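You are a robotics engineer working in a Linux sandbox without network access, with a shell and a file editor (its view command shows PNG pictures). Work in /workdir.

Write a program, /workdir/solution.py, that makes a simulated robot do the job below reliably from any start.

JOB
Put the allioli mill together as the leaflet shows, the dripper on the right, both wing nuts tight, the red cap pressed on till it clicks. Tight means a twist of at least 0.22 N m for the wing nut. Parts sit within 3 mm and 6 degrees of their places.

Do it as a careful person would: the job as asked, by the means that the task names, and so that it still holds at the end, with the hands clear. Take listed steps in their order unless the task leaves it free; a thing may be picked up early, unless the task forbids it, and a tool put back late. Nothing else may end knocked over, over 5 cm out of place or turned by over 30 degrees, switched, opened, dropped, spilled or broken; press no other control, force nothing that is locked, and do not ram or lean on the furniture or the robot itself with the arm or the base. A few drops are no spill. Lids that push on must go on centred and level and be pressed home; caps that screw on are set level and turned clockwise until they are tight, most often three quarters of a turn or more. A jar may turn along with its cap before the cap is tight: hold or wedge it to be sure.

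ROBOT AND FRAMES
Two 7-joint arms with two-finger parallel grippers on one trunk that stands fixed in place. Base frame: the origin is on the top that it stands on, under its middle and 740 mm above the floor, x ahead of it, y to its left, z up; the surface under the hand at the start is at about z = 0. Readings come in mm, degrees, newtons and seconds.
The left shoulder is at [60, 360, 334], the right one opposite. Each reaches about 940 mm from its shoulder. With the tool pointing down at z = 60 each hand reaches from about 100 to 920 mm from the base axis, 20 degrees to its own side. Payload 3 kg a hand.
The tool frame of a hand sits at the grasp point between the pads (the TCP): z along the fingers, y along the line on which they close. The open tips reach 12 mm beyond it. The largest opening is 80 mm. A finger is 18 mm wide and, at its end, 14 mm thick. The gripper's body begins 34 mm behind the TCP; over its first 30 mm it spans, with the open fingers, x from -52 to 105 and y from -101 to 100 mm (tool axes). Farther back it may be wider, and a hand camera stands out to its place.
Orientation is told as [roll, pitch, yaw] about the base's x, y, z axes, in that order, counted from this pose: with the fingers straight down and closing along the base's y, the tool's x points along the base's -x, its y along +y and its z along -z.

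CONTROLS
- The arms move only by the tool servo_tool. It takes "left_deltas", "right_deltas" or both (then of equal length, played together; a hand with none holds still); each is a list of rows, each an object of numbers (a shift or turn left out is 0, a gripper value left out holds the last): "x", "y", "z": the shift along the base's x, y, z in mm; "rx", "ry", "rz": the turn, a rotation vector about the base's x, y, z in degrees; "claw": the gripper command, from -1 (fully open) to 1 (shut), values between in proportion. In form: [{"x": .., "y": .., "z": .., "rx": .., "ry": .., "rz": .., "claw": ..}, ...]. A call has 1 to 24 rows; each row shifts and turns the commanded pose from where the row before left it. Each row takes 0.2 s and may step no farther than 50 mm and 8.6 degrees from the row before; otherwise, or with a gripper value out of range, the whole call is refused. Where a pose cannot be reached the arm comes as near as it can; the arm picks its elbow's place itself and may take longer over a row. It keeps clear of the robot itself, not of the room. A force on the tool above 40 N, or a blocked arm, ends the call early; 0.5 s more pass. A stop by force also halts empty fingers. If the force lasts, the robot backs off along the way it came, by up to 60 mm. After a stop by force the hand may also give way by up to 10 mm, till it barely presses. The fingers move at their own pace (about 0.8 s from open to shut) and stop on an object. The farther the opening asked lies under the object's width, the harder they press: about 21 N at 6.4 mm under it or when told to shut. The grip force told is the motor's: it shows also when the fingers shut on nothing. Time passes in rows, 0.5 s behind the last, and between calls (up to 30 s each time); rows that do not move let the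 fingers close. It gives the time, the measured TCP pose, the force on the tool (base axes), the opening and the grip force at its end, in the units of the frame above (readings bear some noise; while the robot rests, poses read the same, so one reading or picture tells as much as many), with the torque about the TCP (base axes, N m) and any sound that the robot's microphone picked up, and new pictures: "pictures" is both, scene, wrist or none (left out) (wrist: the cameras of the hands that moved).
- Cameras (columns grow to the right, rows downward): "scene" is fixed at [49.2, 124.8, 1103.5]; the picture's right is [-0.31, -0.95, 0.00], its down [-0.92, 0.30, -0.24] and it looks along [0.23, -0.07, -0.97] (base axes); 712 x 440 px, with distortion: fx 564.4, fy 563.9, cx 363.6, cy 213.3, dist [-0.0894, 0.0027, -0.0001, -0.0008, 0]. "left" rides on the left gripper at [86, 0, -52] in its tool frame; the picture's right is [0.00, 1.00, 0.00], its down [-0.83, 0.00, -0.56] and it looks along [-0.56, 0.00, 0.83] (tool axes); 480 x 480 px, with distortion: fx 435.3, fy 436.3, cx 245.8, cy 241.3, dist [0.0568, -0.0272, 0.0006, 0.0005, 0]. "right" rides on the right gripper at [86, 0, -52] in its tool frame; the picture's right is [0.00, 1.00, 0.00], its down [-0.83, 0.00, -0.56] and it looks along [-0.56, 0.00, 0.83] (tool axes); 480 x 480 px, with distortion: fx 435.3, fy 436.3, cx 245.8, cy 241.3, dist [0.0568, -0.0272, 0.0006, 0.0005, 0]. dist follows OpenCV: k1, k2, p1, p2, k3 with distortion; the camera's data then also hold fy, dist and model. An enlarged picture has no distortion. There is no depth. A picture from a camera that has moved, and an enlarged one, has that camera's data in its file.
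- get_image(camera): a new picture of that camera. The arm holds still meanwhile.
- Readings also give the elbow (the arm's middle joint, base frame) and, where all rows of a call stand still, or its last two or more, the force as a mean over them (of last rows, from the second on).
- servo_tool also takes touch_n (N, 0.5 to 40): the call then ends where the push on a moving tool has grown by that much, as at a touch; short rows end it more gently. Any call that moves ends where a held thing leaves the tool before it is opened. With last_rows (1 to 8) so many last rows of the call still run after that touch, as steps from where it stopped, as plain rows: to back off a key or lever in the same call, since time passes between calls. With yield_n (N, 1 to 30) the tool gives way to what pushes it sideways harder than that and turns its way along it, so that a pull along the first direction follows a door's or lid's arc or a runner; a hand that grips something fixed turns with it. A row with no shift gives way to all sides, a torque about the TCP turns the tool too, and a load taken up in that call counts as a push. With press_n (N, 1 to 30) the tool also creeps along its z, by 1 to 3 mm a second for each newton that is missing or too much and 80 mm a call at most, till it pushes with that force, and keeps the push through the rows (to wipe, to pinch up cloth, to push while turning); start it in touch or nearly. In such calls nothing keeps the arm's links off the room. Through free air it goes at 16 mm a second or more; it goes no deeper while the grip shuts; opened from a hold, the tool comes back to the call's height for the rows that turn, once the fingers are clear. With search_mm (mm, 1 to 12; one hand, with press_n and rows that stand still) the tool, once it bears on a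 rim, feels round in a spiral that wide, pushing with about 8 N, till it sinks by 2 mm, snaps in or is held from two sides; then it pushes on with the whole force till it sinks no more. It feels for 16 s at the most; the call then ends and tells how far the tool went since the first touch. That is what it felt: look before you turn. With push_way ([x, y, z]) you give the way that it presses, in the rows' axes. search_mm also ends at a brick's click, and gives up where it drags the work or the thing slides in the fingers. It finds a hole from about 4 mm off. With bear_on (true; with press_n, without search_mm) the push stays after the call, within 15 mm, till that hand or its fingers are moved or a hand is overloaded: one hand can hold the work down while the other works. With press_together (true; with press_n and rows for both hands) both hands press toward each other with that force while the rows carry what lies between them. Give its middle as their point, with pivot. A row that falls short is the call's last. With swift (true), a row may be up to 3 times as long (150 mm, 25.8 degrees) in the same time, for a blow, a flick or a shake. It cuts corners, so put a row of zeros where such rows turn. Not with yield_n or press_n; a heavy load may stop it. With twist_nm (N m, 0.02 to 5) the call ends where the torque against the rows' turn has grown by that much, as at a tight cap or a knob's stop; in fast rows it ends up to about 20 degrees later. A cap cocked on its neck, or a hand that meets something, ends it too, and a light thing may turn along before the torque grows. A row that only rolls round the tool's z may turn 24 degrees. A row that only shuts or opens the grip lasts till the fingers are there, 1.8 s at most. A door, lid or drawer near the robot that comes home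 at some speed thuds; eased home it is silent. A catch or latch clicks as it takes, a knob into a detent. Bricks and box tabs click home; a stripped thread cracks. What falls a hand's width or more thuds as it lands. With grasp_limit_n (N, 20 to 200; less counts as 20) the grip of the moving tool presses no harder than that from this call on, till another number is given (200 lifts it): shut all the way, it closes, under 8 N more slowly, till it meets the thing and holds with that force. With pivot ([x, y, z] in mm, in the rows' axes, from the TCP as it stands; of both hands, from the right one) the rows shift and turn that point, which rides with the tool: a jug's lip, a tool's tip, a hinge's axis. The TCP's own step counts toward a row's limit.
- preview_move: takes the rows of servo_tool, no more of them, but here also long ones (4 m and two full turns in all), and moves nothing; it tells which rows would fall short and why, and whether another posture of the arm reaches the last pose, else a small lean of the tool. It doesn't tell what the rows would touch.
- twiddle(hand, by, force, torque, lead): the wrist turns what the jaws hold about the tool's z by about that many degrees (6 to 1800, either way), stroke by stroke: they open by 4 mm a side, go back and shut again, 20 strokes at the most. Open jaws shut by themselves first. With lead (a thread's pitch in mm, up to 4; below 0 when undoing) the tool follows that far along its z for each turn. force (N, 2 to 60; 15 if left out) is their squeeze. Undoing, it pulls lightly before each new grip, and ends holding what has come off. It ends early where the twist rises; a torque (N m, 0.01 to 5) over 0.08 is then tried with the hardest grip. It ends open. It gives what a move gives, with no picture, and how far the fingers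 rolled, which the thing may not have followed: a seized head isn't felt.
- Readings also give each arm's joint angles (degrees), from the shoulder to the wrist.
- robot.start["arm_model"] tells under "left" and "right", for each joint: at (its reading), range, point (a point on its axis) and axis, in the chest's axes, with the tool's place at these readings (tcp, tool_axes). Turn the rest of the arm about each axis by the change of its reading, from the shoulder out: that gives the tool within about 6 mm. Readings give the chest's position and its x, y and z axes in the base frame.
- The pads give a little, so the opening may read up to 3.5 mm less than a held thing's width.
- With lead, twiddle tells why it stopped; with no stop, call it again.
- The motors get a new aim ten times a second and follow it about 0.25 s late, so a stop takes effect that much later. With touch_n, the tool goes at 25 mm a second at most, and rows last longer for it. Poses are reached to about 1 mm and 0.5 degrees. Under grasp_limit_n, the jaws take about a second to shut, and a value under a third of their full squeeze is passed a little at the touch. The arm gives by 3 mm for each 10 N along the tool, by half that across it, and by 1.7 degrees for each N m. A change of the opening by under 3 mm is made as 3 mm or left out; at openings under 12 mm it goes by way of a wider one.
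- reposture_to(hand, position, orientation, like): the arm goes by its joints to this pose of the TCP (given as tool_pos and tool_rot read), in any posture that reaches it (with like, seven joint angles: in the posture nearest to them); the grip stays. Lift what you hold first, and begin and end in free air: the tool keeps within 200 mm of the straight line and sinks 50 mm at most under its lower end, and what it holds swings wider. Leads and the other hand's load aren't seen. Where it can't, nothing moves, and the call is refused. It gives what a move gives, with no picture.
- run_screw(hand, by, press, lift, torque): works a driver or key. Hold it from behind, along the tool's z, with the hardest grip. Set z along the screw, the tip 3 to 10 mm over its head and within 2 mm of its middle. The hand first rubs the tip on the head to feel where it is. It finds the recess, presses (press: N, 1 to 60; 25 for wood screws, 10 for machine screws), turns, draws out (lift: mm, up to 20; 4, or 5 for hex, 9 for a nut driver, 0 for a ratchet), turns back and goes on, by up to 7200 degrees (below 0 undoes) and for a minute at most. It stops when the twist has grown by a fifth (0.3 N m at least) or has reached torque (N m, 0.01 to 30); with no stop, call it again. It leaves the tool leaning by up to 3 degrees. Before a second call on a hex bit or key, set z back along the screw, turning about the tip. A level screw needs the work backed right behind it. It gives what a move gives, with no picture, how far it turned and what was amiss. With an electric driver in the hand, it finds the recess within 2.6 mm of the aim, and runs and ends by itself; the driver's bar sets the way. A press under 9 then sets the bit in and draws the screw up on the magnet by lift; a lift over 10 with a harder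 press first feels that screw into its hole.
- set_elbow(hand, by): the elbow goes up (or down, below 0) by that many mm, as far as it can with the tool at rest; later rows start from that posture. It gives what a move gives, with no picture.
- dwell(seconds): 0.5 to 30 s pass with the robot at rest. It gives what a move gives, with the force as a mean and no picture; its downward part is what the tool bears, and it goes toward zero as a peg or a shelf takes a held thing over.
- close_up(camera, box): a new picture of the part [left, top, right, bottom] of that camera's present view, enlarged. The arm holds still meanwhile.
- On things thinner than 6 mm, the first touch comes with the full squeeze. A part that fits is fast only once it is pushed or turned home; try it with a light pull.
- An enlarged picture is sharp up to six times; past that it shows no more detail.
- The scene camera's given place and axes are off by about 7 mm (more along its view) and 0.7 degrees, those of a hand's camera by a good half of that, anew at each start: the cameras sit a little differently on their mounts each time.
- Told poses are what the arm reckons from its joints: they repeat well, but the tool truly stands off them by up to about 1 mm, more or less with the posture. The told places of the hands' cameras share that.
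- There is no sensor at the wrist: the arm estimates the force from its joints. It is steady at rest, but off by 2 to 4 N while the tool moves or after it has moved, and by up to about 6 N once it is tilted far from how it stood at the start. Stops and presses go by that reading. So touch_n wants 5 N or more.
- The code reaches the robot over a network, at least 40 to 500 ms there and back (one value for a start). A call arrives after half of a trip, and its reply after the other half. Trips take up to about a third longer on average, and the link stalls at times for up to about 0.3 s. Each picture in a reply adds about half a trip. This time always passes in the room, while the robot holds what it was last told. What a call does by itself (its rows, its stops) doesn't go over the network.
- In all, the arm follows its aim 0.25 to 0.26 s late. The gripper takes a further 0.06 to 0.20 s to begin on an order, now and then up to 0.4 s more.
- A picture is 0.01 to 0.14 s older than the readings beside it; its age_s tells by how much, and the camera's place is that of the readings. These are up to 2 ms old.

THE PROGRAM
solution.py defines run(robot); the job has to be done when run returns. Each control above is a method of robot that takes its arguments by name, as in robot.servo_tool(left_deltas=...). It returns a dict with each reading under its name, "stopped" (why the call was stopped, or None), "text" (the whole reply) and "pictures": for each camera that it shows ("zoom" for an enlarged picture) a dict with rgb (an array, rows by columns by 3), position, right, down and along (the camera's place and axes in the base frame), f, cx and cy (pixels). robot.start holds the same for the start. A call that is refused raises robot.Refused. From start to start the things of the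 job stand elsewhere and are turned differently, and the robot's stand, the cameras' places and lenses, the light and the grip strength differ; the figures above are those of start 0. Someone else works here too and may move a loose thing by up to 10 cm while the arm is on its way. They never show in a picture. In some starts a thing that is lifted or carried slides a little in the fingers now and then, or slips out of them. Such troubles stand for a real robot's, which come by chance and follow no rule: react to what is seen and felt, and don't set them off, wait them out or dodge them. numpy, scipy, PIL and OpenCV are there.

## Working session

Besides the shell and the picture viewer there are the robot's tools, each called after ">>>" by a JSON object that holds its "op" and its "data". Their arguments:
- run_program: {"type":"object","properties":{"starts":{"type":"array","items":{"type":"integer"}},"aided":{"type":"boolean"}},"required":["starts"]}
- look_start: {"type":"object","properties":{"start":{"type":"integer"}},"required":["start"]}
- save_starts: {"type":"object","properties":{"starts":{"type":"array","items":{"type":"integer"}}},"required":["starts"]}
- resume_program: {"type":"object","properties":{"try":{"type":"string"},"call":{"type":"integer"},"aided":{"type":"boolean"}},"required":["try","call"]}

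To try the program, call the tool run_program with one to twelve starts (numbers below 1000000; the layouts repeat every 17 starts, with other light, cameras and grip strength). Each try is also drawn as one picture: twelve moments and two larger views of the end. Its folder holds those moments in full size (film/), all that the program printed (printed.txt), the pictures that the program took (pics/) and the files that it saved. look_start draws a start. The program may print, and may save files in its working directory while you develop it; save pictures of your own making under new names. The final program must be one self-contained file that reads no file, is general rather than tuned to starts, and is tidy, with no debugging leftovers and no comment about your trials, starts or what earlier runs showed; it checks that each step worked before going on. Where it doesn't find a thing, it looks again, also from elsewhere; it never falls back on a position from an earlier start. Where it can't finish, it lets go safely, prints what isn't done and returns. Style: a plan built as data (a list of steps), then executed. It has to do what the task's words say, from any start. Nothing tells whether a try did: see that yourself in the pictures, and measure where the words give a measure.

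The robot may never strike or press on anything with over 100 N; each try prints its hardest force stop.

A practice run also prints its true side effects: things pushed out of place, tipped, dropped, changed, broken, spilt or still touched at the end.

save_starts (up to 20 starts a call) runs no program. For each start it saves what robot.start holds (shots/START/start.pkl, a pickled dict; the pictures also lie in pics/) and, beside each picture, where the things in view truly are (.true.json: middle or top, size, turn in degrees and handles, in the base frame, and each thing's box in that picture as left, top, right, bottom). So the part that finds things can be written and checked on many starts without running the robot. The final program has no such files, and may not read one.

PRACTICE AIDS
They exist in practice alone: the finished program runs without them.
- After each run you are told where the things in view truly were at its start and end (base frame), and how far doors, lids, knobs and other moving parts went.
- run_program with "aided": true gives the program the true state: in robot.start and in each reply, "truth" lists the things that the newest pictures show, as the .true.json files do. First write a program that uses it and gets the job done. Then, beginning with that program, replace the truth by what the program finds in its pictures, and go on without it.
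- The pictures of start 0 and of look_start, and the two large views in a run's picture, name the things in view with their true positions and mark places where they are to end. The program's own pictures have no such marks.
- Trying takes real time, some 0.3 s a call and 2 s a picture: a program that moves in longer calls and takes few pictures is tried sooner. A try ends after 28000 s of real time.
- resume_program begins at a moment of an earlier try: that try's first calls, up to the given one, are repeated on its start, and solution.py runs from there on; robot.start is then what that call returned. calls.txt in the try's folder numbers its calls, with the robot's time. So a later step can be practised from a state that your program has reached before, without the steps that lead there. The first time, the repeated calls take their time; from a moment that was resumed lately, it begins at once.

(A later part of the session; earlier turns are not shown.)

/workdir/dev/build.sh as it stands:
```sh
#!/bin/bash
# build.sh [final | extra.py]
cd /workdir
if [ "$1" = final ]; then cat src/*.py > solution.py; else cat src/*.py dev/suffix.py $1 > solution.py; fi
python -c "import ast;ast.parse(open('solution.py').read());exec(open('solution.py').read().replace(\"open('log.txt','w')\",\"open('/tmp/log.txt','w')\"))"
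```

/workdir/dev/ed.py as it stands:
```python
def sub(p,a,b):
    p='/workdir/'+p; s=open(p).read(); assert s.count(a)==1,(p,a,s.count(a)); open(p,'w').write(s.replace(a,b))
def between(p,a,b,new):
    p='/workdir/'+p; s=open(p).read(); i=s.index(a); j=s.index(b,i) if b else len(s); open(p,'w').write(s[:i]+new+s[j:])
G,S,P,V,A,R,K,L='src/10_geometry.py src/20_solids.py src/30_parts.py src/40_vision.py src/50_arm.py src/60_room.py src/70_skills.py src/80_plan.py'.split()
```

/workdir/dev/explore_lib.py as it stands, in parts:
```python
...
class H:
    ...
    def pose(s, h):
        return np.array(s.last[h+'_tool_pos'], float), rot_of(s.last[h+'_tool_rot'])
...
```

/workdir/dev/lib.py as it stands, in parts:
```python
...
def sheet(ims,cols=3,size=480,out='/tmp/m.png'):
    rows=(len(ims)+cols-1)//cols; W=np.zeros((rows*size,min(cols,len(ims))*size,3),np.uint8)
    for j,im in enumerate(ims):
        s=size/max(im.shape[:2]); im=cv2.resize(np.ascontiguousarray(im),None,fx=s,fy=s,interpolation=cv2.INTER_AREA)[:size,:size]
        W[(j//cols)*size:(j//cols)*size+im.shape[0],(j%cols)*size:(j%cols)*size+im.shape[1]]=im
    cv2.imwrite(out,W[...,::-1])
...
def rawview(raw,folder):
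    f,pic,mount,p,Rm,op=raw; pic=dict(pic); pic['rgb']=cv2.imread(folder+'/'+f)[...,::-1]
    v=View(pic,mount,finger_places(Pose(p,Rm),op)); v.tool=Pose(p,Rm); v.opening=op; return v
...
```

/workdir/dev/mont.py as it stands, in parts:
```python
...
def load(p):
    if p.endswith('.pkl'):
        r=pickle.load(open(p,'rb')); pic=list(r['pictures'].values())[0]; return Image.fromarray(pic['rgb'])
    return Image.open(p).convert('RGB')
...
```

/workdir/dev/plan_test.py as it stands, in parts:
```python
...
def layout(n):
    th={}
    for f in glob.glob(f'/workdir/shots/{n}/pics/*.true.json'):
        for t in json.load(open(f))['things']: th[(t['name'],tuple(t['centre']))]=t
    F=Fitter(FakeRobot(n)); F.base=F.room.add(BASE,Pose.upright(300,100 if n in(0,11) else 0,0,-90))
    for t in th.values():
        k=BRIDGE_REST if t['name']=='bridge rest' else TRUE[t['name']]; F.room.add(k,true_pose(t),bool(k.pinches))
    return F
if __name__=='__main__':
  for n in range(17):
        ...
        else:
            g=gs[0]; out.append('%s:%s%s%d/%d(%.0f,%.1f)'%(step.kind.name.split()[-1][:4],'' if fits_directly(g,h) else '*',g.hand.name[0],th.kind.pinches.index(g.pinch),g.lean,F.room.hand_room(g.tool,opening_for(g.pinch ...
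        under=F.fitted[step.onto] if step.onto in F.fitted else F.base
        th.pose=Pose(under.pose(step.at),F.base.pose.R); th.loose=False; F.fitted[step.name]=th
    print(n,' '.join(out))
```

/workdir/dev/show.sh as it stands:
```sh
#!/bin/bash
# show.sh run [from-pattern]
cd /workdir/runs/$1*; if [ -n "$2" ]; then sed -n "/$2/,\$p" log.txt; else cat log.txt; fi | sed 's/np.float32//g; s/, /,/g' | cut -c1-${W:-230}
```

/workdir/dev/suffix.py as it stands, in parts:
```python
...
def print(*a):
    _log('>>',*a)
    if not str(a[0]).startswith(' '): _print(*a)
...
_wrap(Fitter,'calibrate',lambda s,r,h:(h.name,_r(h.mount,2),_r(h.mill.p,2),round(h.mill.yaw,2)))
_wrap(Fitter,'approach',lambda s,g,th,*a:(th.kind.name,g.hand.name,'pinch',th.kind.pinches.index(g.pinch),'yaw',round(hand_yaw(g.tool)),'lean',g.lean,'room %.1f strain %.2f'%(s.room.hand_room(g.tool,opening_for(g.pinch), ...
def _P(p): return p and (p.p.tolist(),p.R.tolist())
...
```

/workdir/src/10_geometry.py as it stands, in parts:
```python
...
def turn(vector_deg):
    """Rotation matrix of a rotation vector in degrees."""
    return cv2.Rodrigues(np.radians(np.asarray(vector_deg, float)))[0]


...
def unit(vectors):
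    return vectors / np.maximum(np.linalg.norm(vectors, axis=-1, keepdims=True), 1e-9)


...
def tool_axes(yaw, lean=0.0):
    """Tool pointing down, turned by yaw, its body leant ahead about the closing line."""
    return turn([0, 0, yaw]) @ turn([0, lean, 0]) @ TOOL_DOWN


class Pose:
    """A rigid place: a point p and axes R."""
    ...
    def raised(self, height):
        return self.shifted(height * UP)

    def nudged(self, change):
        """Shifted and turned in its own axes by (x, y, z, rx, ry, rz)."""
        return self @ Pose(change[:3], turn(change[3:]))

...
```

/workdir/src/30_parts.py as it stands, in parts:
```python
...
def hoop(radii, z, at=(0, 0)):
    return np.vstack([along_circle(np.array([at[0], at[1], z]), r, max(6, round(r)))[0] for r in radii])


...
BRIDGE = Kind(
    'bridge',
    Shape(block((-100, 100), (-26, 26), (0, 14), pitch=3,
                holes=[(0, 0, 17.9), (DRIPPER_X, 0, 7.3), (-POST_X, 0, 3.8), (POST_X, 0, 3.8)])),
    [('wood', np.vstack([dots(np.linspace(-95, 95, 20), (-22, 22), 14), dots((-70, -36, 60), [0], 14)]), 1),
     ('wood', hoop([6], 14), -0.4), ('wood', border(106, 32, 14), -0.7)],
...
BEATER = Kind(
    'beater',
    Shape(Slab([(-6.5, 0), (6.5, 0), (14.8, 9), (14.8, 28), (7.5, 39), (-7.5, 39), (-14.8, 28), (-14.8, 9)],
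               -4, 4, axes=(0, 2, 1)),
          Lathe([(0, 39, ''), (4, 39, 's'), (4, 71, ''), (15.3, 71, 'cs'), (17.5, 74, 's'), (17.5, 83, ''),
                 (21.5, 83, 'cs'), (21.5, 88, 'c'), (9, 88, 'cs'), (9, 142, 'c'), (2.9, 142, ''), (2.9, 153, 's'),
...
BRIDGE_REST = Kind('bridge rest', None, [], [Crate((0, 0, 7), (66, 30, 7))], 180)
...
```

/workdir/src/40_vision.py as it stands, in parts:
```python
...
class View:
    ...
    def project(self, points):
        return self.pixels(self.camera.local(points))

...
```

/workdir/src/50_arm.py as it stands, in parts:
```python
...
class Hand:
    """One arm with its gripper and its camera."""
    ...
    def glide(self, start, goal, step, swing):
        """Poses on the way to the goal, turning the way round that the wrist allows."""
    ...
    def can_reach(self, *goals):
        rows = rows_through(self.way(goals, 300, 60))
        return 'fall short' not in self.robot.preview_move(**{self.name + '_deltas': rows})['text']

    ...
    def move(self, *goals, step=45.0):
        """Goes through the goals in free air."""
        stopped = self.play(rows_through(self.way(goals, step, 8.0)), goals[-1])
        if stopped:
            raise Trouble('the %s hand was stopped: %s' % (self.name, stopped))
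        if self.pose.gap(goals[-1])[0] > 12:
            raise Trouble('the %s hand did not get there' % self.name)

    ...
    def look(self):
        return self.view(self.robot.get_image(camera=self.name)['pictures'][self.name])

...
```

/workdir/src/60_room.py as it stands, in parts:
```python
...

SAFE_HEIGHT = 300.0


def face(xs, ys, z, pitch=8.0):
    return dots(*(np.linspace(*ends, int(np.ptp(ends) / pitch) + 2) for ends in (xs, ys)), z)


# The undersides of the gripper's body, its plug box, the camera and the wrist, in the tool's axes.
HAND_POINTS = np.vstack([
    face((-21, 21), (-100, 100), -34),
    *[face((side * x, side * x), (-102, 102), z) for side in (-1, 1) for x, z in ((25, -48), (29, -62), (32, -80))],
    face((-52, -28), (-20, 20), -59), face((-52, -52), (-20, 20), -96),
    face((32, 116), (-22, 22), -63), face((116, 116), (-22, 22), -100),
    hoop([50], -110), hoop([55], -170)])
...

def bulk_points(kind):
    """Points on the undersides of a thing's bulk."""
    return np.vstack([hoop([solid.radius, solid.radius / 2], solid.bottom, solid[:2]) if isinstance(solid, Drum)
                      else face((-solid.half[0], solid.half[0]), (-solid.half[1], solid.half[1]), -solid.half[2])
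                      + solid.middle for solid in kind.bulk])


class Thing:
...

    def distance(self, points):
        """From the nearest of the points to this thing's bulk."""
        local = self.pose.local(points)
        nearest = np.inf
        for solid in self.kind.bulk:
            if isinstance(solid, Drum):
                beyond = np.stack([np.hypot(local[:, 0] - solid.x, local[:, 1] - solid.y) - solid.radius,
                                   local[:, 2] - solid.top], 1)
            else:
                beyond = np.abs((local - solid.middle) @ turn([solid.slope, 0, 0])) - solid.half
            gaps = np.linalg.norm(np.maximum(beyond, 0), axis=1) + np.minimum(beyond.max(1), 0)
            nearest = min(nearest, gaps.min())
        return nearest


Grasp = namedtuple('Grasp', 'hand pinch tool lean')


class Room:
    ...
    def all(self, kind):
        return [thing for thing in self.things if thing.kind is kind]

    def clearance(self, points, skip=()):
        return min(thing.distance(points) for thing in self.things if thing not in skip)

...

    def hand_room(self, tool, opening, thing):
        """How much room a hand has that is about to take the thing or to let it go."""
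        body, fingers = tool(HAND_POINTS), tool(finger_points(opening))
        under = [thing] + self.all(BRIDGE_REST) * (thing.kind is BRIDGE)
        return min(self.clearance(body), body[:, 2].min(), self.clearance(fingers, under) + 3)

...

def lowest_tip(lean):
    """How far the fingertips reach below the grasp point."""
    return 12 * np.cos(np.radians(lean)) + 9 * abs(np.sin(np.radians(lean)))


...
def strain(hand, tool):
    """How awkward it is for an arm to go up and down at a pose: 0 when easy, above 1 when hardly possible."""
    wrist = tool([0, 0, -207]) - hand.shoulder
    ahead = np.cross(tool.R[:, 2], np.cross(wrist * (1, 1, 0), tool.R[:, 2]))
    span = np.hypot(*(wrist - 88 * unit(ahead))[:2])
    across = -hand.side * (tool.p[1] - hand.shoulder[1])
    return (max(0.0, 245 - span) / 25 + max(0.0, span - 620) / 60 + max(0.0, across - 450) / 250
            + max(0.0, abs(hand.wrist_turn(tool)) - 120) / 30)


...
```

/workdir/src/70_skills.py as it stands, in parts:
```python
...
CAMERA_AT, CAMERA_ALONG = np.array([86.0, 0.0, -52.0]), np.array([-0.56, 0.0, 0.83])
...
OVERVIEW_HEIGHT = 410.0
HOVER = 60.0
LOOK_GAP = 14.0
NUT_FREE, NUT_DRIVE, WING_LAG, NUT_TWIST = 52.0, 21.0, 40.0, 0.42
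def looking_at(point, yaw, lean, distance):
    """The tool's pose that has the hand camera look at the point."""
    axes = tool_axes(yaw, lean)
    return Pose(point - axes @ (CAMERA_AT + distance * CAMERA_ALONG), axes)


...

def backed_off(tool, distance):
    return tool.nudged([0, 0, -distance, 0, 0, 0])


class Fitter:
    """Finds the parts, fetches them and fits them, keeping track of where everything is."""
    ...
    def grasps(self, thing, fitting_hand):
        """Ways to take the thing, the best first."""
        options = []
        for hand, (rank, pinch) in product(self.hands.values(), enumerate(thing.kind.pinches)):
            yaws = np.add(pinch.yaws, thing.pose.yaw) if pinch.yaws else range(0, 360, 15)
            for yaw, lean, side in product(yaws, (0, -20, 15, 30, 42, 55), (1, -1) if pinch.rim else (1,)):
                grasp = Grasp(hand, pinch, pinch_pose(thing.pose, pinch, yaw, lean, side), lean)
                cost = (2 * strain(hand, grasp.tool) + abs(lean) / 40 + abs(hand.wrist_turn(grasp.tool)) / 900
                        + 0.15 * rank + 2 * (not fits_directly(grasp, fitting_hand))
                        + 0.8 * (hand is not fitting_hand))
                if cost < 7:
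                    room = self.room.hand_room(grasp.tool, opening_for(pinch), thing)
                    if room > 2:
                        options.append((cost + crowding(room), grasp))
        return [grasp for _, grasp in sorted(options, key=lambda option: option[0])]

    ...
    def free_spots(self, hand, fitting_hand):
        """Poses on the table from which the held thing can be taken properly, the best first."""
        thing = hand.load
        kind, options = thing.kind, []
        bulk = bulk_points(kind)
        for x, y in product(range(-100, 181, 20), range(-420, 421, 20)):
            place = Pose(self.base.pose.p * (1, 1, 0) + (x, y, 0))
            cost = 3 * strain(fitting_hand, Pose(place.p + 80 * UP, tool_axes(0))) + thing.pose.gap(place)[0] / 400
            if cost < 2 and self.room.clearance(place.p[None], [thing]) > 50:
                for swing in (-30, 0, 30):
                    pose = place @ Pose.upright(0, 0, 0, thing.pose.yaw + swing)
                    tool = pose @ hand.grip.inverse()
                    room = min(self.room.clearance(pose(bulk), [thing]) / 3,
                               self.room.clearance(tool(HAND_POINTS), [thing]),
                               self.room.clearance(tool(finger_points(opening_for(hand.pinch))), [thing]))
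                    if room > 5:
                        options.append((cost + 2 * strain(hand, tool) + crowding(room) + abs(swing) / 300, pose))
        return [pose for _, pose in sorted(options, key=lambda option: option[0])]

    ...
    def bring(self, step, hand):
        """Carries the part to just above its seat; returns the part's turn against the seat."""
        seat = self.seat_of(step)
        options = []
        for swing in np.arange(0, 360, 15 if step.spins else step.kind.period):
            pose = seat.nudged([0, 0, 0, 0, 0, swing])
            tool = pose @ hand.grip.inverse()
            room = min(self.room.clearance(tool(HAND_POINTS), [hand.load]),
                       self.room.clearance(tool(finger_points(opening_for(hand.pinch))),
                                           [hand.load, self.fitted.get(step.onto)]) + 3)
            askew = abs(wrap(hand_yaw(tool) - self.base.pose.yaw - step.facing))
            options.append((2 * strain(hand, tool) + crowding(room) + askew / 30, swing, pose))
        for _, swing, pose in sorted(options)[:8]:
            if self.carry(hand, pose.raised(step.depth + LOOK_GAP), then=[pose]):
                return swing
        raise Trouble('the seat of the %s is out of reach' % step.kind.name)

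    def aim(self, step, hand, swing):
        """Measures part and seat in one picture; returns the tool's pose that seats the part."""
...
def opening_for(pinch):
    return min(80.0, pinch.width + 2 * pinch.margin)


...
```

```bash
cd /workdir; W=250 dev/show.sh 023 '>> left wing' | head -50
```

```text
[ 95   146] >> left wing nut
[ 97   150]     servo l 14  [380.4,300.3,410.4] [0.3,33.8,0.2] F [-0.2,-2.6,-0.7] Mz -0.48 op 69.7 [19,-19,-10,125,2,107,11]  
[ 98   150]   fit f018 NUT p [209.8,-147.8,0.0] yaw 40.4 tilt 0.0 d [-0.1,-0.1,0.0] [0.0,0.0,-0.4] sup 0.90 n 199
[ 98   150]   fit f019 NUT p [450.5,-98.6,0.0] yaw 146.3 tilt 0.0 d [0.2,0.1,0.0] [0.0,0.0,-1.4] sup 0.81 n 197
[100   152]     servo r 1  [382.1,-299.3,410.4] [-0.1,34.0,0.0] F [1.6,-1.1,0.0] Mz -0.02 op 34.9   
[101   155]     servo r 11  [238.0,-141.7,71.1] [0.6,28.9,15.8] F [-7.0,-9.0,8.0] Mz 0.11 op 34.9 [21,5,24,160,18,42,13]  
[101   155]  approach ('wing nut','right','pinch',1,'yaw',15,'lean',30,'room 7.5 strain 0.00') 1.9s
[102   155]   fit f020 NUT p [210.7,-147.3,0.0] yaw 40.2 tilt 0.0 d [1.0,-0.2,0.0] [0.0,0.0,-0.2] sup 0.94 n 207
[103   157]     servo r 2  [227.6,-142.0,49.7] [0.4,28.0,16.0] F [-9.5,-8.5,19.7] Mz 0.05 op 34.9   
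[104   158]     servo r 8 {'touch_n': 8.0} [225.2,-142.9,46.8] [0.5,27.6,16.1] F [-1.7,-0.9,3.6] Mz 0.1 op 34.9  STOP stopped in row 2 (right hand): touch
[104   158] >> the fingers met something beside the wing nut
[106   161]     servo r 12  [382.5,-298.3,410.2] [-0.1,34.2,0.0] F [-0.6,-2.1,-1.4] Mz -0.04 op 34.9 [3,-18,4,125,5,108,7]  
[107   161]   fit f021 NUT p [209.6,-147.8,0.0] yaw 41.1 tilt 0.0 d [-1.1,0.3,0.0] [0.0,0.0,0.9] sup 0.91 n 198
[107   161]   fit f022 NUT p [450.8,-98.9,0.0] yaw 146.8 tilt 0.0 d [-0.4,0.0,0.0] [0.0,0.0,0.5] sup 0.80 n 196
[109   163]     servo r 1  [382.4,-298.0,410.4] [-0.1,34.3,0.1] F [-0.5,-2.4,-1.3] Mz -0.06 op 34.9   
[110   166]     servo r 11  [236.9,-141.2,70.6] [0.5,29.3,16.2] F [-5.3,-7.8,9.7] Mz -0.06 op 34.9 [20,6,24,159,17,43,13]  
[110   166]  approach ('wing nut','right','pinch',1,'yaw',16,'lean',30,'room 7.8 strain 0.00') 1.6s
[111   166]   fit f023 NUT p [210.8,-147.2,0.0] yaw 40.5 tilt 0.0 d [1.3,-0.3,0.0] [0.0,0.0,-0.7] sup 0.95 n 208
[112   168]     servo r 2  [228.5,-141.8,50.3] [0.5,27.8,16.6] F [-12.0,-4.4,21.2] Mz 0.52 op 34.9   
[113   169]     servo r 8 {'touch_n': 8.0} [225.7,-142.4,47.6] [0.6,27.4,16.8] F [-2.3,-1.6,1.6] Mz 0.05 op 34.9  STOP stopped in row 2 (right hand): touch
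[113   169] >> the fingers met something beside the wing nut
[115   172]     servo r 12  [382.3,-299.5,410.6] [-0.2,34.4,-0.3] F [1.9,-2.1,-0.1] Mz -0.08 op 34.9 [2,-18,4,125,5,108,7]  
[116   172]   fit f024 NUT p [210.1,-147.9,0.0] yaw 41.1 tilt 0.0 d [-0.9,-0.0,0.0] [0.0,0.0,0.7] sup 0.90 n 199
[116   172]   fit f025 NUT p [450.7,-98.8,0.0] yaw 132.9 tilt 0.0 d [0.1,-0.1,0.0] [0.0,0.0,-13.9] sup 0.89 n 202
[118   174]     servo r 1  [382.2,-299.3,410.8] [-0.2,34.5,-0.3] F [1.3,-2.0,0.0] Mz -0.06 op 34.9   
[119   177]     servo r 11  [238.0,-141.0,71.2] [0.7,29.1,16.8] F [-2.2,-7.8,12.2] Mz 0.02 op 34.9 [20,6,24,159,17,43,13]  
[119   177]  approach ('wing nut','right','pinch',1,'yaw',16,'lean',30,'room 7.7 strain 0.00') 1.6s
[120   177]   fit f026 NUT p [210.7,-147.3,0.0] yaw 41.1 tilt 0.0 d [0.8,0.0,0.0] [0.0,0.0,-0.0] sup 0.95 n 208
[121   179]     servo r 2  [227.9,-142.0,49.8] [0.5,28.1,17.0] F [-8.3,-5.6,18.6] Mz 0.35 op 34.9   
[122   180]     servo r 8 {'touch_n': 8.0} [224.8,-142.6,47.4] [0.7,27.8,16.9] F [-1.5,-4.8,1.2] Mz 0.01 op 34.9  STOP stopped in row 2 (right hand): touch
[122   180] >> the fingers met something beside the wing nut
[124   184]     servo r 12  [382.3,-299.4,409.5] [-0.6,34.4,-0.5] F [0.6,-0.7,0.2] Mz 0.12 op 34.9 [2,-18,5,125,5,108,7]  
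[125   184]   fit f027 NUT p [210.1,-147.7,0.0] yaw 40.6 tilt 0.0 d [-0.7,0.1,0.0] [0.0,0.0,-0.5] sup 0.91 n 199
[125   184]   fit f028 NUT p [451.1,-98.7,0.0] yaw 132.4 tilt 0.0 d [-0.2,-0.3,0.0] [0.0,0.0,-0.5] sup 0.89 n 202
[127   186]     servo r 1  [382.5,-299.5,410.6] [-0.6,34.4,-0.4] F [1.0,-0.9,0.2] Mz 0.17 op 34.9   
[128   188]     servo r 11  [242.8,-148.3,83.2] [-0.6,31.5,15.0] F [0.7,-2.8,-0.1] Mz -0.11 op 34.9 [18,4,24,158,16,48,14] STOP stops so far: 1,the hardest at 40 N | stopped in row 11 (right hand): the force on the tool passed its limit at 40 N (the 
[128   188] >> the right hand was stopped: stopped in row 11 (right hand): the force on the tool passed its limit at 40 N (the readings are from after the stop); the commanded pose is now the measured one
[130   192]     servo r 11  [381.4,-299.1,409.8] [0.1,33.8,0.1] F [-0.2,-3.2,-1.8] Mz -0.1 op 34.9 [2,-19,5,125,5,107,6]  stops so far: 1,the hardest at 40 N
[131   192]   fit f029 NUT p [209.6,-147.8,0.0] yaw 40.8 tilt 0.0 d [-0.5,0.2,0.0] [0.0,0.0,0.2] sup 0.89 n 199
[131   192]   fit f030 NUT p [450.4,-98.7,0.0] yaw 132.4 tilt 0.0 d [0.6,0.5,0.0] [0.0,0.0,0.0] sup 0.89 n 202
[133   194]     servo r 1  [381.5,-299.1,409.8] [0.0,33.8,0.1] F [-0.3,-3.2,-1.9] Mz -0.1 op 34.9   stops so far: 1,the hardest at 40 N
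[134   196]     servo r 11  [237.0,-141.6,70.5] [0.7,29.4,16.1] F [-3.3,-3.9,7.6] Mz 0.08 op 34.9 [20,6,25,159,18,43,13]  stops so far: 1,the hardest at 40 N
[134   196]  approach ('wing nut','right','pinch',1,'yaw',16,'lean',30,'room 7.7 strain 0.00') 1.9s
[135   196]   fit f031 NUT p [210.8,-147.4,0.0] yaw 40.9 tilt 0.0 d [1.2,-0.5,0.0] [0.0,0.0,0.1] sup 0.98 n 208
[136   198]     servo r 2  [227.4,-141.8,49.2] [0.4,28.0,16.5] F [-7.4,-6.8,14.3] Mz 0.18 op 34.9   stops so far: 1,the hardest at 40 N
[137   199]     servo r 8 {'touch_n': 8.0} [225.7,-142.5,46.5] [0.7,26.9,16.9] F [-2.6,-3.2,2.9] Mz 0.03 op 34.9  STOP stops so far: 1,the hardest at 40 N | stopped in row 3 (right hand): touch
[137   199] >> the fingers met something beside the wing nut
[139   203]     servo r 12  [381.6,-299.6,409.8] [-0.6,34.9,-0.5] F [1.4,-3.0,-0.5] Mz -0.19 op 34.9 [2,-18,5,125,5,108,7]  stops so far: 1,the hardest at 40 N
[140   203]   fit f032 NUT p [210.0,-147.8,0.0] yaw 41.0 tilt 0.0 d [-0.9,0.3,0.0] [0.0,0.0,0.1] sup 0.92 n 198
[140   203]   fit f033 NUT p [450.7,-98.9,0.0] yaw 132.2 tilt 0.0 d [-0.4,-0.1,0.0] [0.0,0.0,-0.2] sup 0.90 n 201
```

View /workdir/runs/023_start3/film.png

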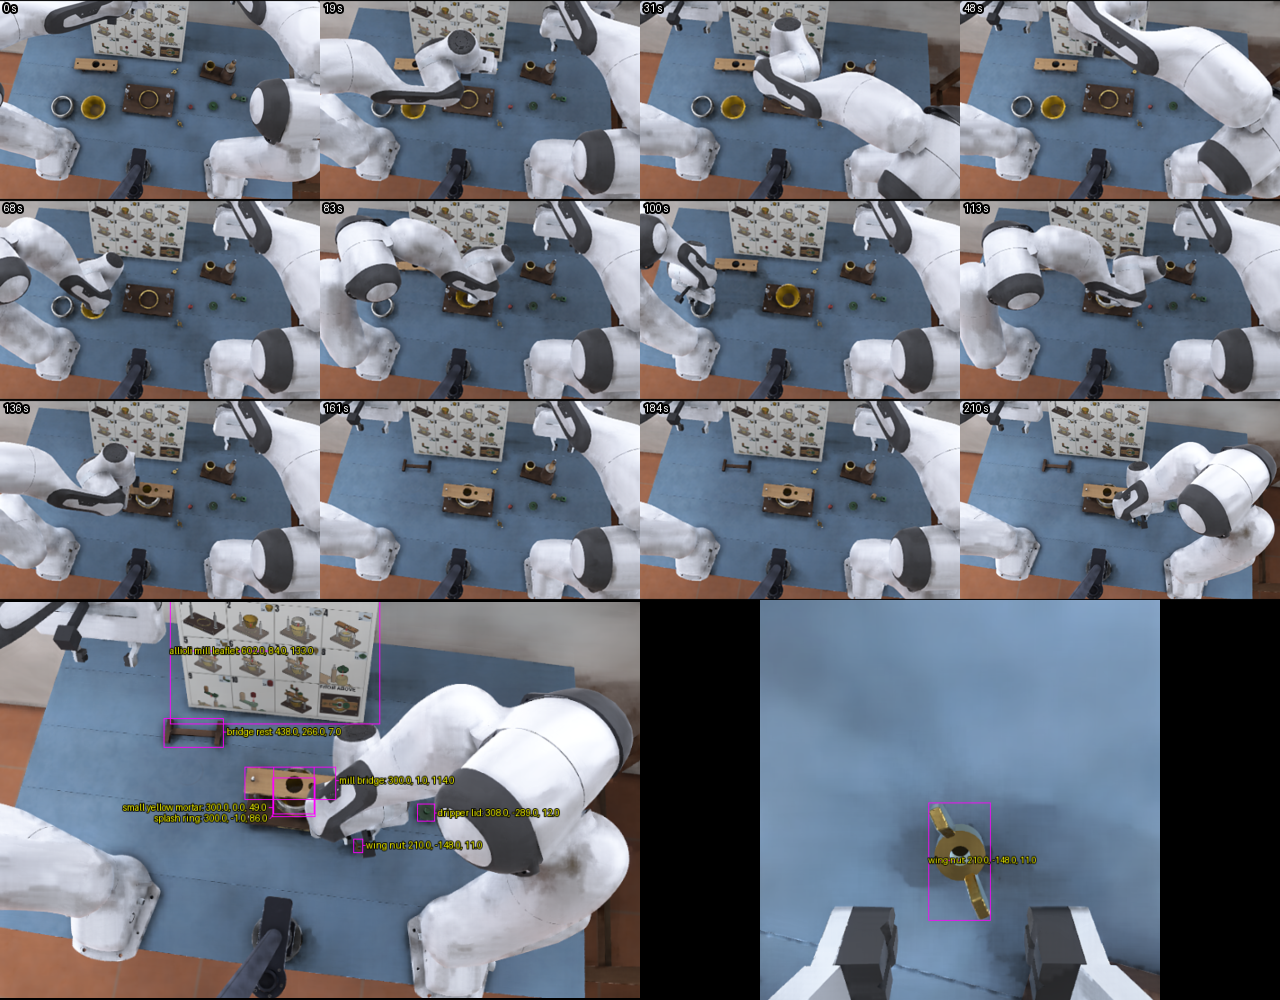

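```bash
cd /workdir; cat > /tmp/e.py <<'E'
def _run(robot):
    L,Rr=Hand(robot,'left'),Hand(robot,'right')
    Rr.move(Pose([420,-60,300],tool_axes(0)))
    # left camera looks level toward -y
    goal=looking_at(np.array([420,-60,450.]),90,-0,480)
    for lean in (-20,-45):
        goal=looking_at(np.array([420,-60,450.]),90,lean,480)
        L.move(goal)
    out=[]
    for yaw in (0,90,180):
        Rr.move(Pose([420,-60,300],tool_axes(yaw)))
        v=L.look(); out.append((v.raw,Rr.pose.p,Rr.pose.R,Rr.reply['right_joint angles'],Rr.elbow))
    _pk.dump(out,open('wrist.pkl','wb'))
E
dev/build.sh /tmp/e.py; python - <<'E'
exec(open('/workdir/dev/lib.py').read())
for lean in (-20,-45,90):
  for yaw in (90,-90):
    g=looking_at(np.array([420,-60,450.]),yaw,lean,480); print(yaw,lean,g.p.round(), (g.R@CAMERA_ALONG).round(2))
E
```

```text
90 -20 [ 420. -350.  713.] [ 0.    0.81 -0.59]
-90 -20 [420. 230. 713.] [ 0.   -0.81 -0.59]
90 -45 [ 420. -434.  566.] [ 0.    0.98 -0.19]
-90 -45 [420. 314. 566.] [ 0.   -0.98 -0.19]
90 90 [420. 286. 633.] [-0.   -0.83 -0.56]
-90 90 [ 420. -406.  633.] [-0.    0.83 -0.56]
```

```bash
cd /workdir; cat > /tmp/e.py <<'E'
def _run(robot):
    L,Rr=Hand(robot,'left'),Hand(robot,'right')
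    Rr.move(Pose([420,-60,400],tool_axes(0)),Pose([420,-60,300],tool_axes(0)))
    L.move(looking_at(np.array([420,-60,450.]),-90,-45,480))
    out=[]
    for yaw in (0,90,180):
        Rr.move(Pose([420,-60,300],tool_axes(yaw)))
        v=L.look(); out.append((v.raw,Rr.pose.p,Rr.pose.R,Rr.reply['right_joint angles'],Rr.elbow))
    _pk.dump(out,open('wrist.pkl','wb'))
E
dev/build.sh /tmp/e.py
```

```text
(no output)
```

>>> {"op": "run_program", "data": {"starts": [3], "aided": true}}

```text
start 3: the program ran to its end; ended at 15 s after 8 calls; force stops 0; side effects: none; picture: runs/024_start3/film.png
truly, at the start (base frame, mm): small yellow mortar middle [226.0, 226.0, 31.0], turned -80.0 degrees; splash ring middle [223.0, 378.0, 13.0], turned -79.0 degrees; mill bridge middle [438.0, 266.0, 21.0], turned -87.0 degrees; amber oil dripper middle [474.0, -254.0, 47.0], turned -100.0 degrees; dripper lid middle [308.0, -289.0, 12.0], turned -97.0 degrees; beater middle [459.0, -337.0, 97.0], turned -100.0 degrees; green crank middle [359.0, -401.0, 20.0], turned -93.0 degrees; wing nut middle [210.0, -148.0, 11.0], turned -139.0 degrees; wing nut middle [451.0, -100.0, 11.0], turned -48.0 degrees; red hub cap middle [292.0, -187.0, 9.0], turned -71.0 degrees; allioli mill leaflet middle [602.0, 84.0, 133.0], turned -89.0 degrees; beater holder middle [466.0, -298.0, 49.0], turned -100.0 degrees; bridge rest middle [438.0, 266.0, 7.0], turned -87.0 degrees
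truly, at the end (base frame, mm): small yellow mortar middle [226.0, 226.0, 31.0], turned -80.0 degrees; splash ring middle [223.0, 378.0, 13.0], turned -79.0 degrees; mill bridge middle [438.0, 266.0, 21.0], turned -87.0 degrees; amber oil dripper middle [474.0, -254.0, 47.0], turned -100.0 degrees; dripper lid middle [308.0, -289.0, 12.0], turned -97.0 degrees; beater middle [459.0, -337.0, 97.0], turned -100.0 degrees; green crank middle [359.0, -401.0, 20.0], turned -93.0 degrees; wing nut middle [210.0, -148.0, 11.0], turned -139.0 degrees; wing nut middle [451.0, -100.0, 11.0], turned -48.0 degrees; red hub cap middle [292.0, -187.0, 9.0], turned -71.0 degrees; allioli mill leaflet middle [602.0, 84.0, 133.0], turned -89.0 degrees; beater holder middle [466.0, -298.0, 49.0], turned -100.0 degrees; bridge rest middle [438.0, 266.0, 7.0], turned -87.0 degrees
```

```bash
cd /workdir; dev/show.sh 024; cat > /tmp/w.py <<'E'
exec(open('/workdir/dev/lib.py').read())
ims=[]
for raw,p,Rm,j,el in pickle.load(open('/workdir/runs/024_start3/wrist.pkl','rb')):
    v=rawview(raw,'/workdir/runs/024_start3'); im=cv2.resize(v.rgb.astype(np.uint8),None,fx=1.5,fy=1.5)
    for u in v.project(Pose(p,Rm)(HAND_POINTS)): cv2.circle(im,tuple((u*1.5).astype(int)),1,(255,0,255),-1)
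    for z in range(0,401,50):
        for x in range(-150,151,50): cv2.drawMarker(im,tuple((v.project(p+(x,0,z))*1.5).astype(int)),(0,255,0),cv2.MARKER_CROSS,6)
    ims.append(im[::-1,::-1])
sheet(ims,3,640)
E
python /tmp/w.py
```

```text
[  1     3]     servo r 11  [419.1,-60.7,300.5] [0.0,0.0,0.1] F [-0.6,-1.5,1.0] Mz 0.22 op 79.9 [17,-12,22,136,6,55,35]  
[  2     7]     servo l 13  [420.6,314.1,566.3] [0.0,-45.0,-90.1] F [-0.9,-3.1,-1.5] Mz -0.05 op 79.9 [45,-48,-38,126,16,84,-77]  
[  3     8]     servo r 1  [419.5,-60.6,300.3] [0.0,0.0,0.0] F [0.3,-1.7,-0.2] Mz 0.11 op 79.9   
[  5    11]     servo r 12  [419.9,-60.1,300.1] [0.1,0.1,90.1] F [0.3,-0.9,1.6] Mz 0.11 op 79.9 [25,-12,14,136,3,55,-53]  
[  7    15]     servo r 12  [420.0,-60.5,299.8] [0.1,0.1,-179.9] F [0.2,-1.3,0.8] Mz -0.02 op 79.9 [34,-11,6,136,1,55,-141]  
```

View /tmp/m.png

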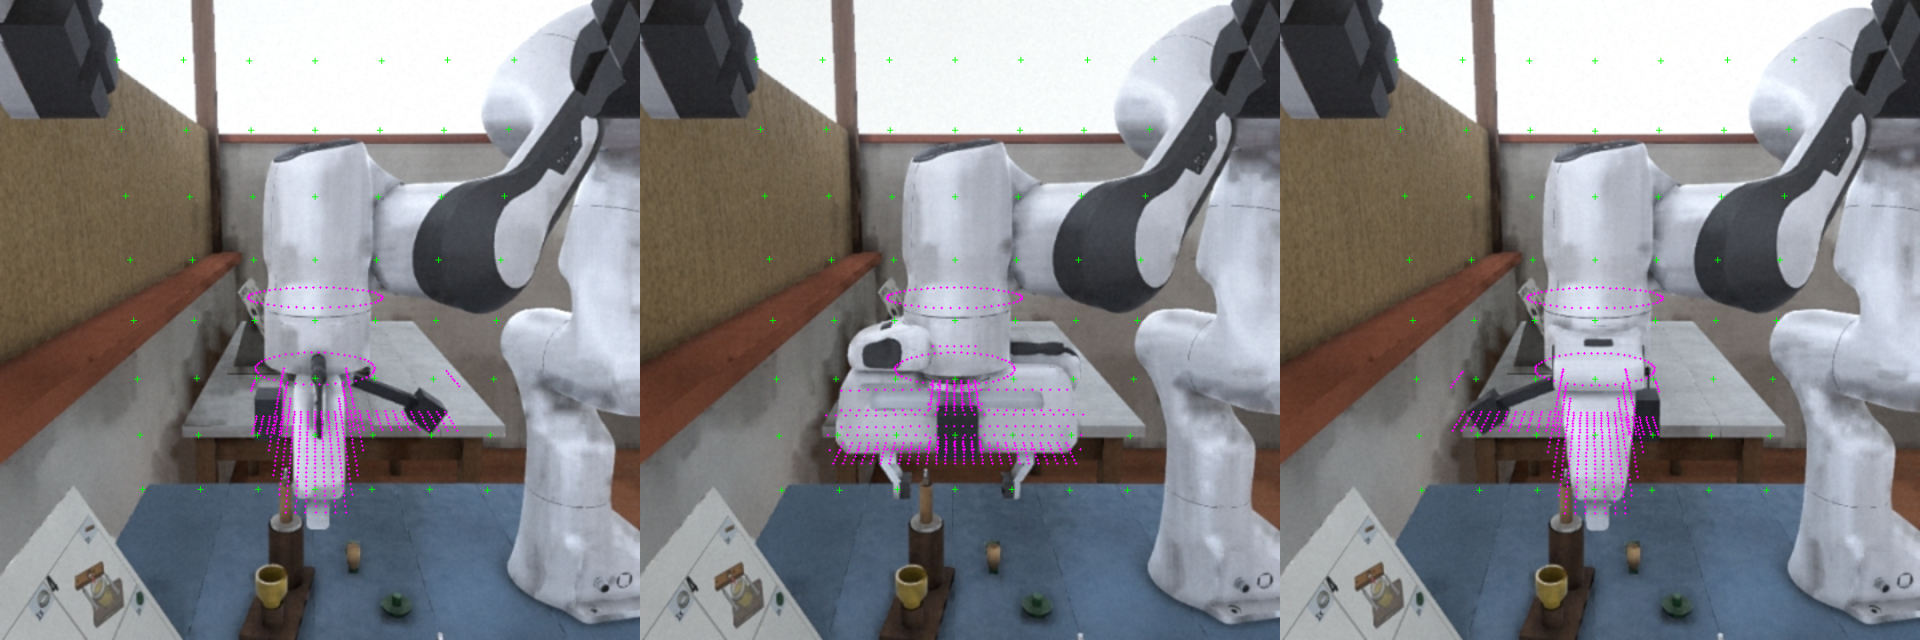

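```bash
cd /workdir; python - <<'E'
exec(open('dev/ed.py').read())
between(R,"# The undersides of the gripper's body","def bulk_points",'''def shell(half_x, half_y, zs, x=0.0):
    """Points round the sides of a box."""
    xs = x - half_x, x + half_x
    return np.vstack([face(*sides, z) for z in zs for sides in (
        (xs, (-half_y, -half_y)), (xs, (half_y, half_y)), (xs[:1] * 2, (-half_y, half_y)),
        (xs[1:] * 2, (-half_y, half_y)))])


# The gripper's body, its plug box, the camera on its bracket and the wrist, in the tool's axes.
HAND_POINTS = np.unique(np.vstack([
    face((-21, 21), (-100, 100), -34), shell(25, 102, [-46]), shell(29, 102, [-60]),
    shell(33, 103, range(-76, -150, -18)),
    face((-52, -28), (-20, 20), -59), shell(12, 20, (-78, -96), -40),
    face((72, 116), (-22, 22), -60), face((32, 116), (-22, 22), -86),
    *[hoop([47], z) for z in range(-100, -300, -32)]]), axis=0)
WRIST_POINTS = np.vstack([hoop([80 * np.cos(angle)], 80 * np.sin(angle))[::3] for angle in (-1.3, -0.9, -0.45, 0)])


def finger_points(opening):
    finger = np.vstack([face((-9, 9), (0, 14), 12, 5), face((-9, 9), (14, 14), -8, 5),
                        face((-10, 10), (27, 27), -26, 5)]) + (0, opening / 2, 0)
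    return np.vstack([finger, finger * (1, -1, 1)])


def wrist_centre(hand, tool):
    """Where the forearm ends."""
    on_axis, axis = tool([0, 0, -207]), tool.R[:, 2]
    return on_axis - 88 * unit(np.cross(axis, np.cross((on_axis - hand.shoulder) * (1, 1, 0), axis)))


def body_points(hand, tool):
    return np.vstack([tool(HAND_POINTS), wrist_centre(hand, tool) + WRIST_POINTS])


''')
between(R,"    def distance(self, points):","Grasp = namedtuple",'''    def distance(self, points):
        """From the nearest of the points to this thing's bulk, which counts as reaching down to the table."""
        local = self.pose.local(points)
        nearest = np.inf
        for solid in self.kind.bulk:
            if isinstance(solid, Drum):
                beyond = np.stack([np.hypot(local[:, 0] - solid.x, local[:, 1] - solid.y) - solid.radius,
                                   local[:, 2] - solid.top])
            else:
                x, y, z = ((local - solid.middle) @ turn([solid.slope, 0, 0])).T
                beyond = np.stack([abs(x), abs(y), z]) - np.array(solid.half)[:, None]
            gaps = np.sqrt((np.maximum(beyond, 0) ** 2).sum(0)) + np.minimum(beyond.max(0), 0)
            nearest = min(nearest, gaps.min())
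        return nearest


''')
between(R,"    def hand_room(self","def lowest_tip",'''    def hand_room(self, hand, tool, opening, touching):
        """How much room a hand has at a pose and on its way there; the fingers may come close to some things."""
        rooms = []
        for pose in (backed_off(tool, back) for back in (0, 25, HOVER)):
            body = body_points(hand, pose)
            rooms += [self.clearance(body, [hand.load]), body[:, 2].min(),
                      self.clearance(pose(finger_points(opening)), touching) + 3]
        return min(rooms)

    def is_open(self, hand, start, goal):
        """Whether the hand and its load keep well clear of everything between two poses."""
        carried = finger_points(hand.opening)
        if hand.load:
            carried = np.vstack([carried, hand.grip(bulk_points(hand.load.kind))])
        return all(self.clearance(np.vstack([body_points(hand, pose), pose(carried)]), [hand.load]) > PASSING_ROOM
                   for pose in [start] + hand.glide(start, goal, 30.0, 15.0))

    def route(self, hand, goal, then=()):
        """Waypoints that lead the hand up, over whatever is in between and down to the goal, or None."""
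        tried = 0
        for height in np.arange(min(hand.aim.p[2], goal.p[2]), SAFE_HEIGHT + 100, 20.0):
            goals = [pose.raised(max(0.0, height - pose.p[2])) for pose in (hand.aim, goal)] + [goal]
            if self.is_open(hand, *goals[:2]):
                if hand.can_reach(*goals, *then):
                    return goals
                tried += 1
                if tried == 2:
                    break
        return None


def backed_off(tool, distance):
    return tool.nudged([0, 0, -distance, 0, 0, 0])


''')
sub(R,"SAFE_HEIGHT = 300.0\n","SAFE_HEIGHT = 300.0\nHOVER = 60.0\nPASSING_ROOM = 20.0\n")
sub(R,"""    wrist = tool([0, 0, -207]) - hand.shoulder
    ahead = np.cross(tool.R[:, 2], np.cross(wrist * (1, 1, 0), tool.R[:, 2]))
    span = np.hypot(*(wrist - 88 * unit(ahead))[:2])
""","    span = np.hypot(*(wrist_centre(hand, tool) - hand.shoulder)[:2])\n")
sub(K,"HOVER = 60.0\n","")
sub(K,'''def backed_off(tool, distance):
    return tool.nudged([0, 0, -distance, 0, 0, 0])


''','')
sub(K,"room = self.room.hand_room(grasp.tool, opening_for(pinch), thing)","room = self.room.hand_room(hand, grasp.tool, opening_for(pinch), touching)")
sub(K,'''        """Ways to take the thing, the best first."""
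        options = []
''','''        """Ways to take the thing, the best first."""
        options, touching = [], [thing] + self.room.all(BRIDGE_REST) * (thing.kind is BRIDGE)
''')
sub(K,"""                    room = min(self.room.clearance(pose(bulk), [thing]) / 3,
                               self.room.clearance(tool(HAND_POINTS), [thing]),
                               self.room.clearance(tool(finger_points(opening_for(hand.pinch))), [thing]))
""","""                    room = min(self.room.clearance(pose(bulk), [thing]) / 3,
                               self.room.hand_room(hand, tool, opening_for(hand.pinch), [thing]))
""")
sub(K,"""            room = min(self.room.clearance(tool(HAND_POINTS), [hand.load]),
                       self.room.clearance(tool(finger_points(opening_for(hand.pinch))),
                                           [hand.load, self.fitted.get(step.onto)]) + 3)
""","""            room = self.room.hand_room(hand, tool, opening_for(hand.pinch), [hand.load, self.fitted.get(step.onto)])
""")
sub('dev/suffix.py',"s.room.hand_room(g.tool,opening_for(g.pinch),th)","s.room.hand_room(g.hand,g.tool,opening_for(g.pinch),[th]+s.room.all(BRIDGE_REST))")
sub('dev/plan_test.py',"F.room.hand_room(g.tool,opening_for(g.pinch),th)","F.room.hand_room(g.hand,g.tool,opening_for(g.pinch),[th]+F.room.all(BRIDGE_REST))")
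sub('dev/plan_test.py',"        th.pose=Pose(under","        if not gs or F.room.hand_room(g.hand,g.tool,opening_for(g.pinch),[th])<8 and step.kind is not BEATER: out[-1]+=str(th.pose.p[:2].round())\n        th.pose=Pose(under")
E
python -c "
exec(open('/workdir/dev/lib.py').read()); print(len(HAND_POINTS),len(WRIST_POINTS))"; time python dev/plan_test.py
```

```text
1210 75
0 mort:l0/15(19,0.0) ring:l0/30(19,0.3) brid:l0/0(33,0.0) nut:r1/0(12,0.0) nut:r2/0(19,0.0) beat:r0/0(5,0.0) drip:r0/0(27,0.0) lid:r0/0(22,0.5) cran:*r1/30(20,0.0) cap:*r0/15(24,0.0)
1 mort:l0/30(11,0.0) ring:l0/0(30,0.0) brid:l0/0(24,0.0) nut:*l1/0(26,0.4) nut:*l1/-20(23,0.1) beat:r0/0(5,0.0) drip:r0/0(29,0.0) lid:*l0/0(19,0.8) cran:*r1/15(20,0.0) cap:*r0/42(26,0.1)
2 mort:l0/30(11,0.0) ring:l0/30(19,0.0) brid:l0/0(35,0.0) nut:*l0/0(22,0.5) nut:*l1/0(19,0.3) beat:r0/0(5,0.0) drip:r0/0(27,0.0) lid:*r0/15(19,0.5) cran:*r1/42(19,0.0) cap:*r0/55(8,0.0)[ 188. -327.]
3 mort:l0/30(11,0.0) ring:l0/42(12,0.1) brid:l6/0(26,0.0) nut:*l1/0(24,0.7) nut:r2/0(19,0.0) beat:r0/0(5,0.0) drip:r0/0(29,0.0) lid:*r0/30(27,0.0) cran:r0/0(20,1.1) cap:*r0/42(19,0.0)
4 mort:l0/0(25,0.0) ring:l0/15(27,0.0) brid:l0/0(35,0.0) nut:*l0/0(20,0.0) nut:*r1/42(14,0.0) beat:r0/0(5,0.0) drip:r0/0(28,0.0) lid:*r0/15(16,0.0) cran:*r1/15(8,0.0)[ 309. -387.] cap:*r0/55(8,0.2)[ 176. -326.]
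5 mort:l0/15(19,0.0) ring:l0/42(12,0.0) brid:l0/0(35,0.0) nut:r0/0(22,1.8) nut:r1/0(16,0.0) beat:r0/0(5,0.0) drip:r0/0(21,0.0) lid:*r0/30(23,0.0) cran:r0/0(20,1.1) cap:*r0/30(26,0.0)
6 mort:l0/0(25,0.0) ring:l0/15(27,0.0) brid:l0/0(35,0.0) nut:*l1/0(16,0.2) nut:r1/0(4,1.3)[ 298. -178.] beat:r0/0(5,0.0) drip:r0/0(29,0.0) lid:*l0/-20(23,0.7) cran:*r1/42(19,0.0) cap:*r0/55(8,0.4)[ 139. -268.]
7 mort:l0/15(19,0.0) ring:l0/-20(23,0.0) brid:l0/0(35,0.0) nut:r0/0(21,1.1) nut:r2/0(6,0.2)[ 357. -220.] beat:r0/0(5,0.0) drip:r0/0(21,0.0) lid:r0/0(5,0.0)[ 328. -157.] cran:r0/0(20,0.0) cap:*l0/-20(22,0.7)
8 mort:l0/0(22,0.0) ring:l0/42(12,0.0) brid:l0/0(23,0.0) nut:*l0/0(17,0.4) nut:r0/0(11,0.0) beat:r0/0(5,0.0) drip:r0/0(29,0.0) lid:r0/0(20,0.2) cran:*r1/30(10,0.0) cap:*r0/30(14,0.0)
9 mort:l0/0(25,0.0) ring:l0/0(30,0.0) brid:l0/0(35,0.0) nut:*l1/15(19,0.1) nut:*l0/0(23,0.4) beat:r0/0(5,0.0) drip:r0/0(27,0.0) lid:*r0/15(9,0.3) cran:*l1/-20(15,1.0) cap:*r0/42(10,0.0)
10 mort:l0/15(19,0.0) ring:l0/0(30,0.0) brid:l0/0(35,0.0) nut:*r1/30(20,0.0) nut:*r1/15(21,0.3) beat:r0/0(5,0.0) drip:r0/0(29,0.0) lid:*l0/0(34,0.3) cran:*r1/42(19,0.0) cap:r0/0(30,0.3)
11 mort:l0/15(19,0.0) ring:l0/42(12,0.0) brid:l6/0(32,0.0) nut:r0/0(26,0.0) nut:r0/0(19,0.0) beat:r0/0(5,0.0) drip:r0/0(29,0.0) lid:r0/0(27,0.7) cran:*r1/30(20,0.0) cap:*r0/15(31,0.0)
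12 mort:l0/0(22,0.0) ring:l0/30(19,0.2) brid:l0/0(18,0.0) nut:*l1/15(19,0.5) nut:r1/0(15,1.5) beat:r0/0(5,0.0) drip:r0/0(21,0.0) lid:*r0/55(17,0.0) cran:r0/0(20,0.0) cap:*r0/42(26,0.0)
13 mort:l0/0(25,0.0) ring:l0/30(19,0.0) brid:l0/0(35,0.0) wing nut NONE[ 432. -108.] beat:r0/0(5,0.0) drip:r0/0(19,0.0) lid:*r0/30(14,0.0) cran:*r1/42(19,0.0) cap:r0/0(21,1.2)
14 brid:l5/0(20,0.0) nut:*r1/15(21,0.0) beat:r0/0(5,0.0) drip:r0/0(29,0.0) lid:*r0/15(35,0.0) cran:*r1/30(20,0.0) cap:r0/0(21,0.0)
15 mort:l0/0(25,0.0) ring:l0/15(27,0.0) brid:l0/0(35,0.0) nut:*r1/30(20,0.0) nut:r2/0(13,0.0) beat:r0/0(5,0.0) drip:r0/0(29,0.0) lid:*l0/0(22,0.4) cran:*r1/55(20,0.0) cap:r0/0(31,1.3)
16 mort:l0/15(19,0.0) ring:l0/30(19,0.0) brid:l0/0(13,0.0) nut:*l0/15(21,0.4) nut:r1/0(3,0.0)[ 338. -175.] beat:r0/0(5,0.0) drip:r0/0(25,0.0) lid:*r0/15(14,0.0) cran:r0/0(20,0.0) cap:*r0/30(16,0.0)
real	3m33.655s
user	3m33.433s
sys	0m0.066s
```

```bash
cd /workdir; cat > dev/plot.py <<'E'
exec(open('/workdir/dev/plan_test.py').read().split("if __name__")[0])
def draw(F,title='',extra=(),S=0.8):
    im=np.full((int(560*S),int(1000*S),3),255,np.uint8); px=lambda p:(int((500-p[1])*S),int((660-p[0])*S))
    for t in F.room.things:
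        for s in t.kind.bulk:
            top=t.pose.p[2]+(s.top if isinstance(s,Drum) else s.middle[2]+s.half[2]); c=(int(min(255,top*1.5)),0,int(max(0,255-top*2.5)))
            if isinstance(s,Drum): cv2.circle(im,px(t.pose([s.x,s.y,0])),int(s.radius*S),c,1)
            else: cv2.polylines(im,[np.array([px(t.pose(s.middle+turn([s.slope,0,0])@(np.array(s.half)*(a,b,1)))) for a,b in((1,1),(1,-1),(-1,-1),(-1,1))])],True,c,1)
        if t.loose: cv2.putText(im,t.kind.name.split()[-1][:3],px(t.pose.p+(-25,10,0)),0,0.4,(0,120,0))
    for pts in extra:
        for p in pts: cv2.circle(im,px(p),0,(0,200,0))
    cv2.putText(im,title,(5,20),0,0.7,(0,0,0)); return im
if __name__=='__main__':
    ims=[draw(layout(int(n)),n) for n in sys.argv[1:]]
    cv2.imwrite('/tmp/m.png',np.vstack([np.hstack(ims[i:i+2]) for i in range(0,len(ims),2)])[...,::-1])
E
python dev/plot.py 13 16 6 7
```

```text
(no output)
```

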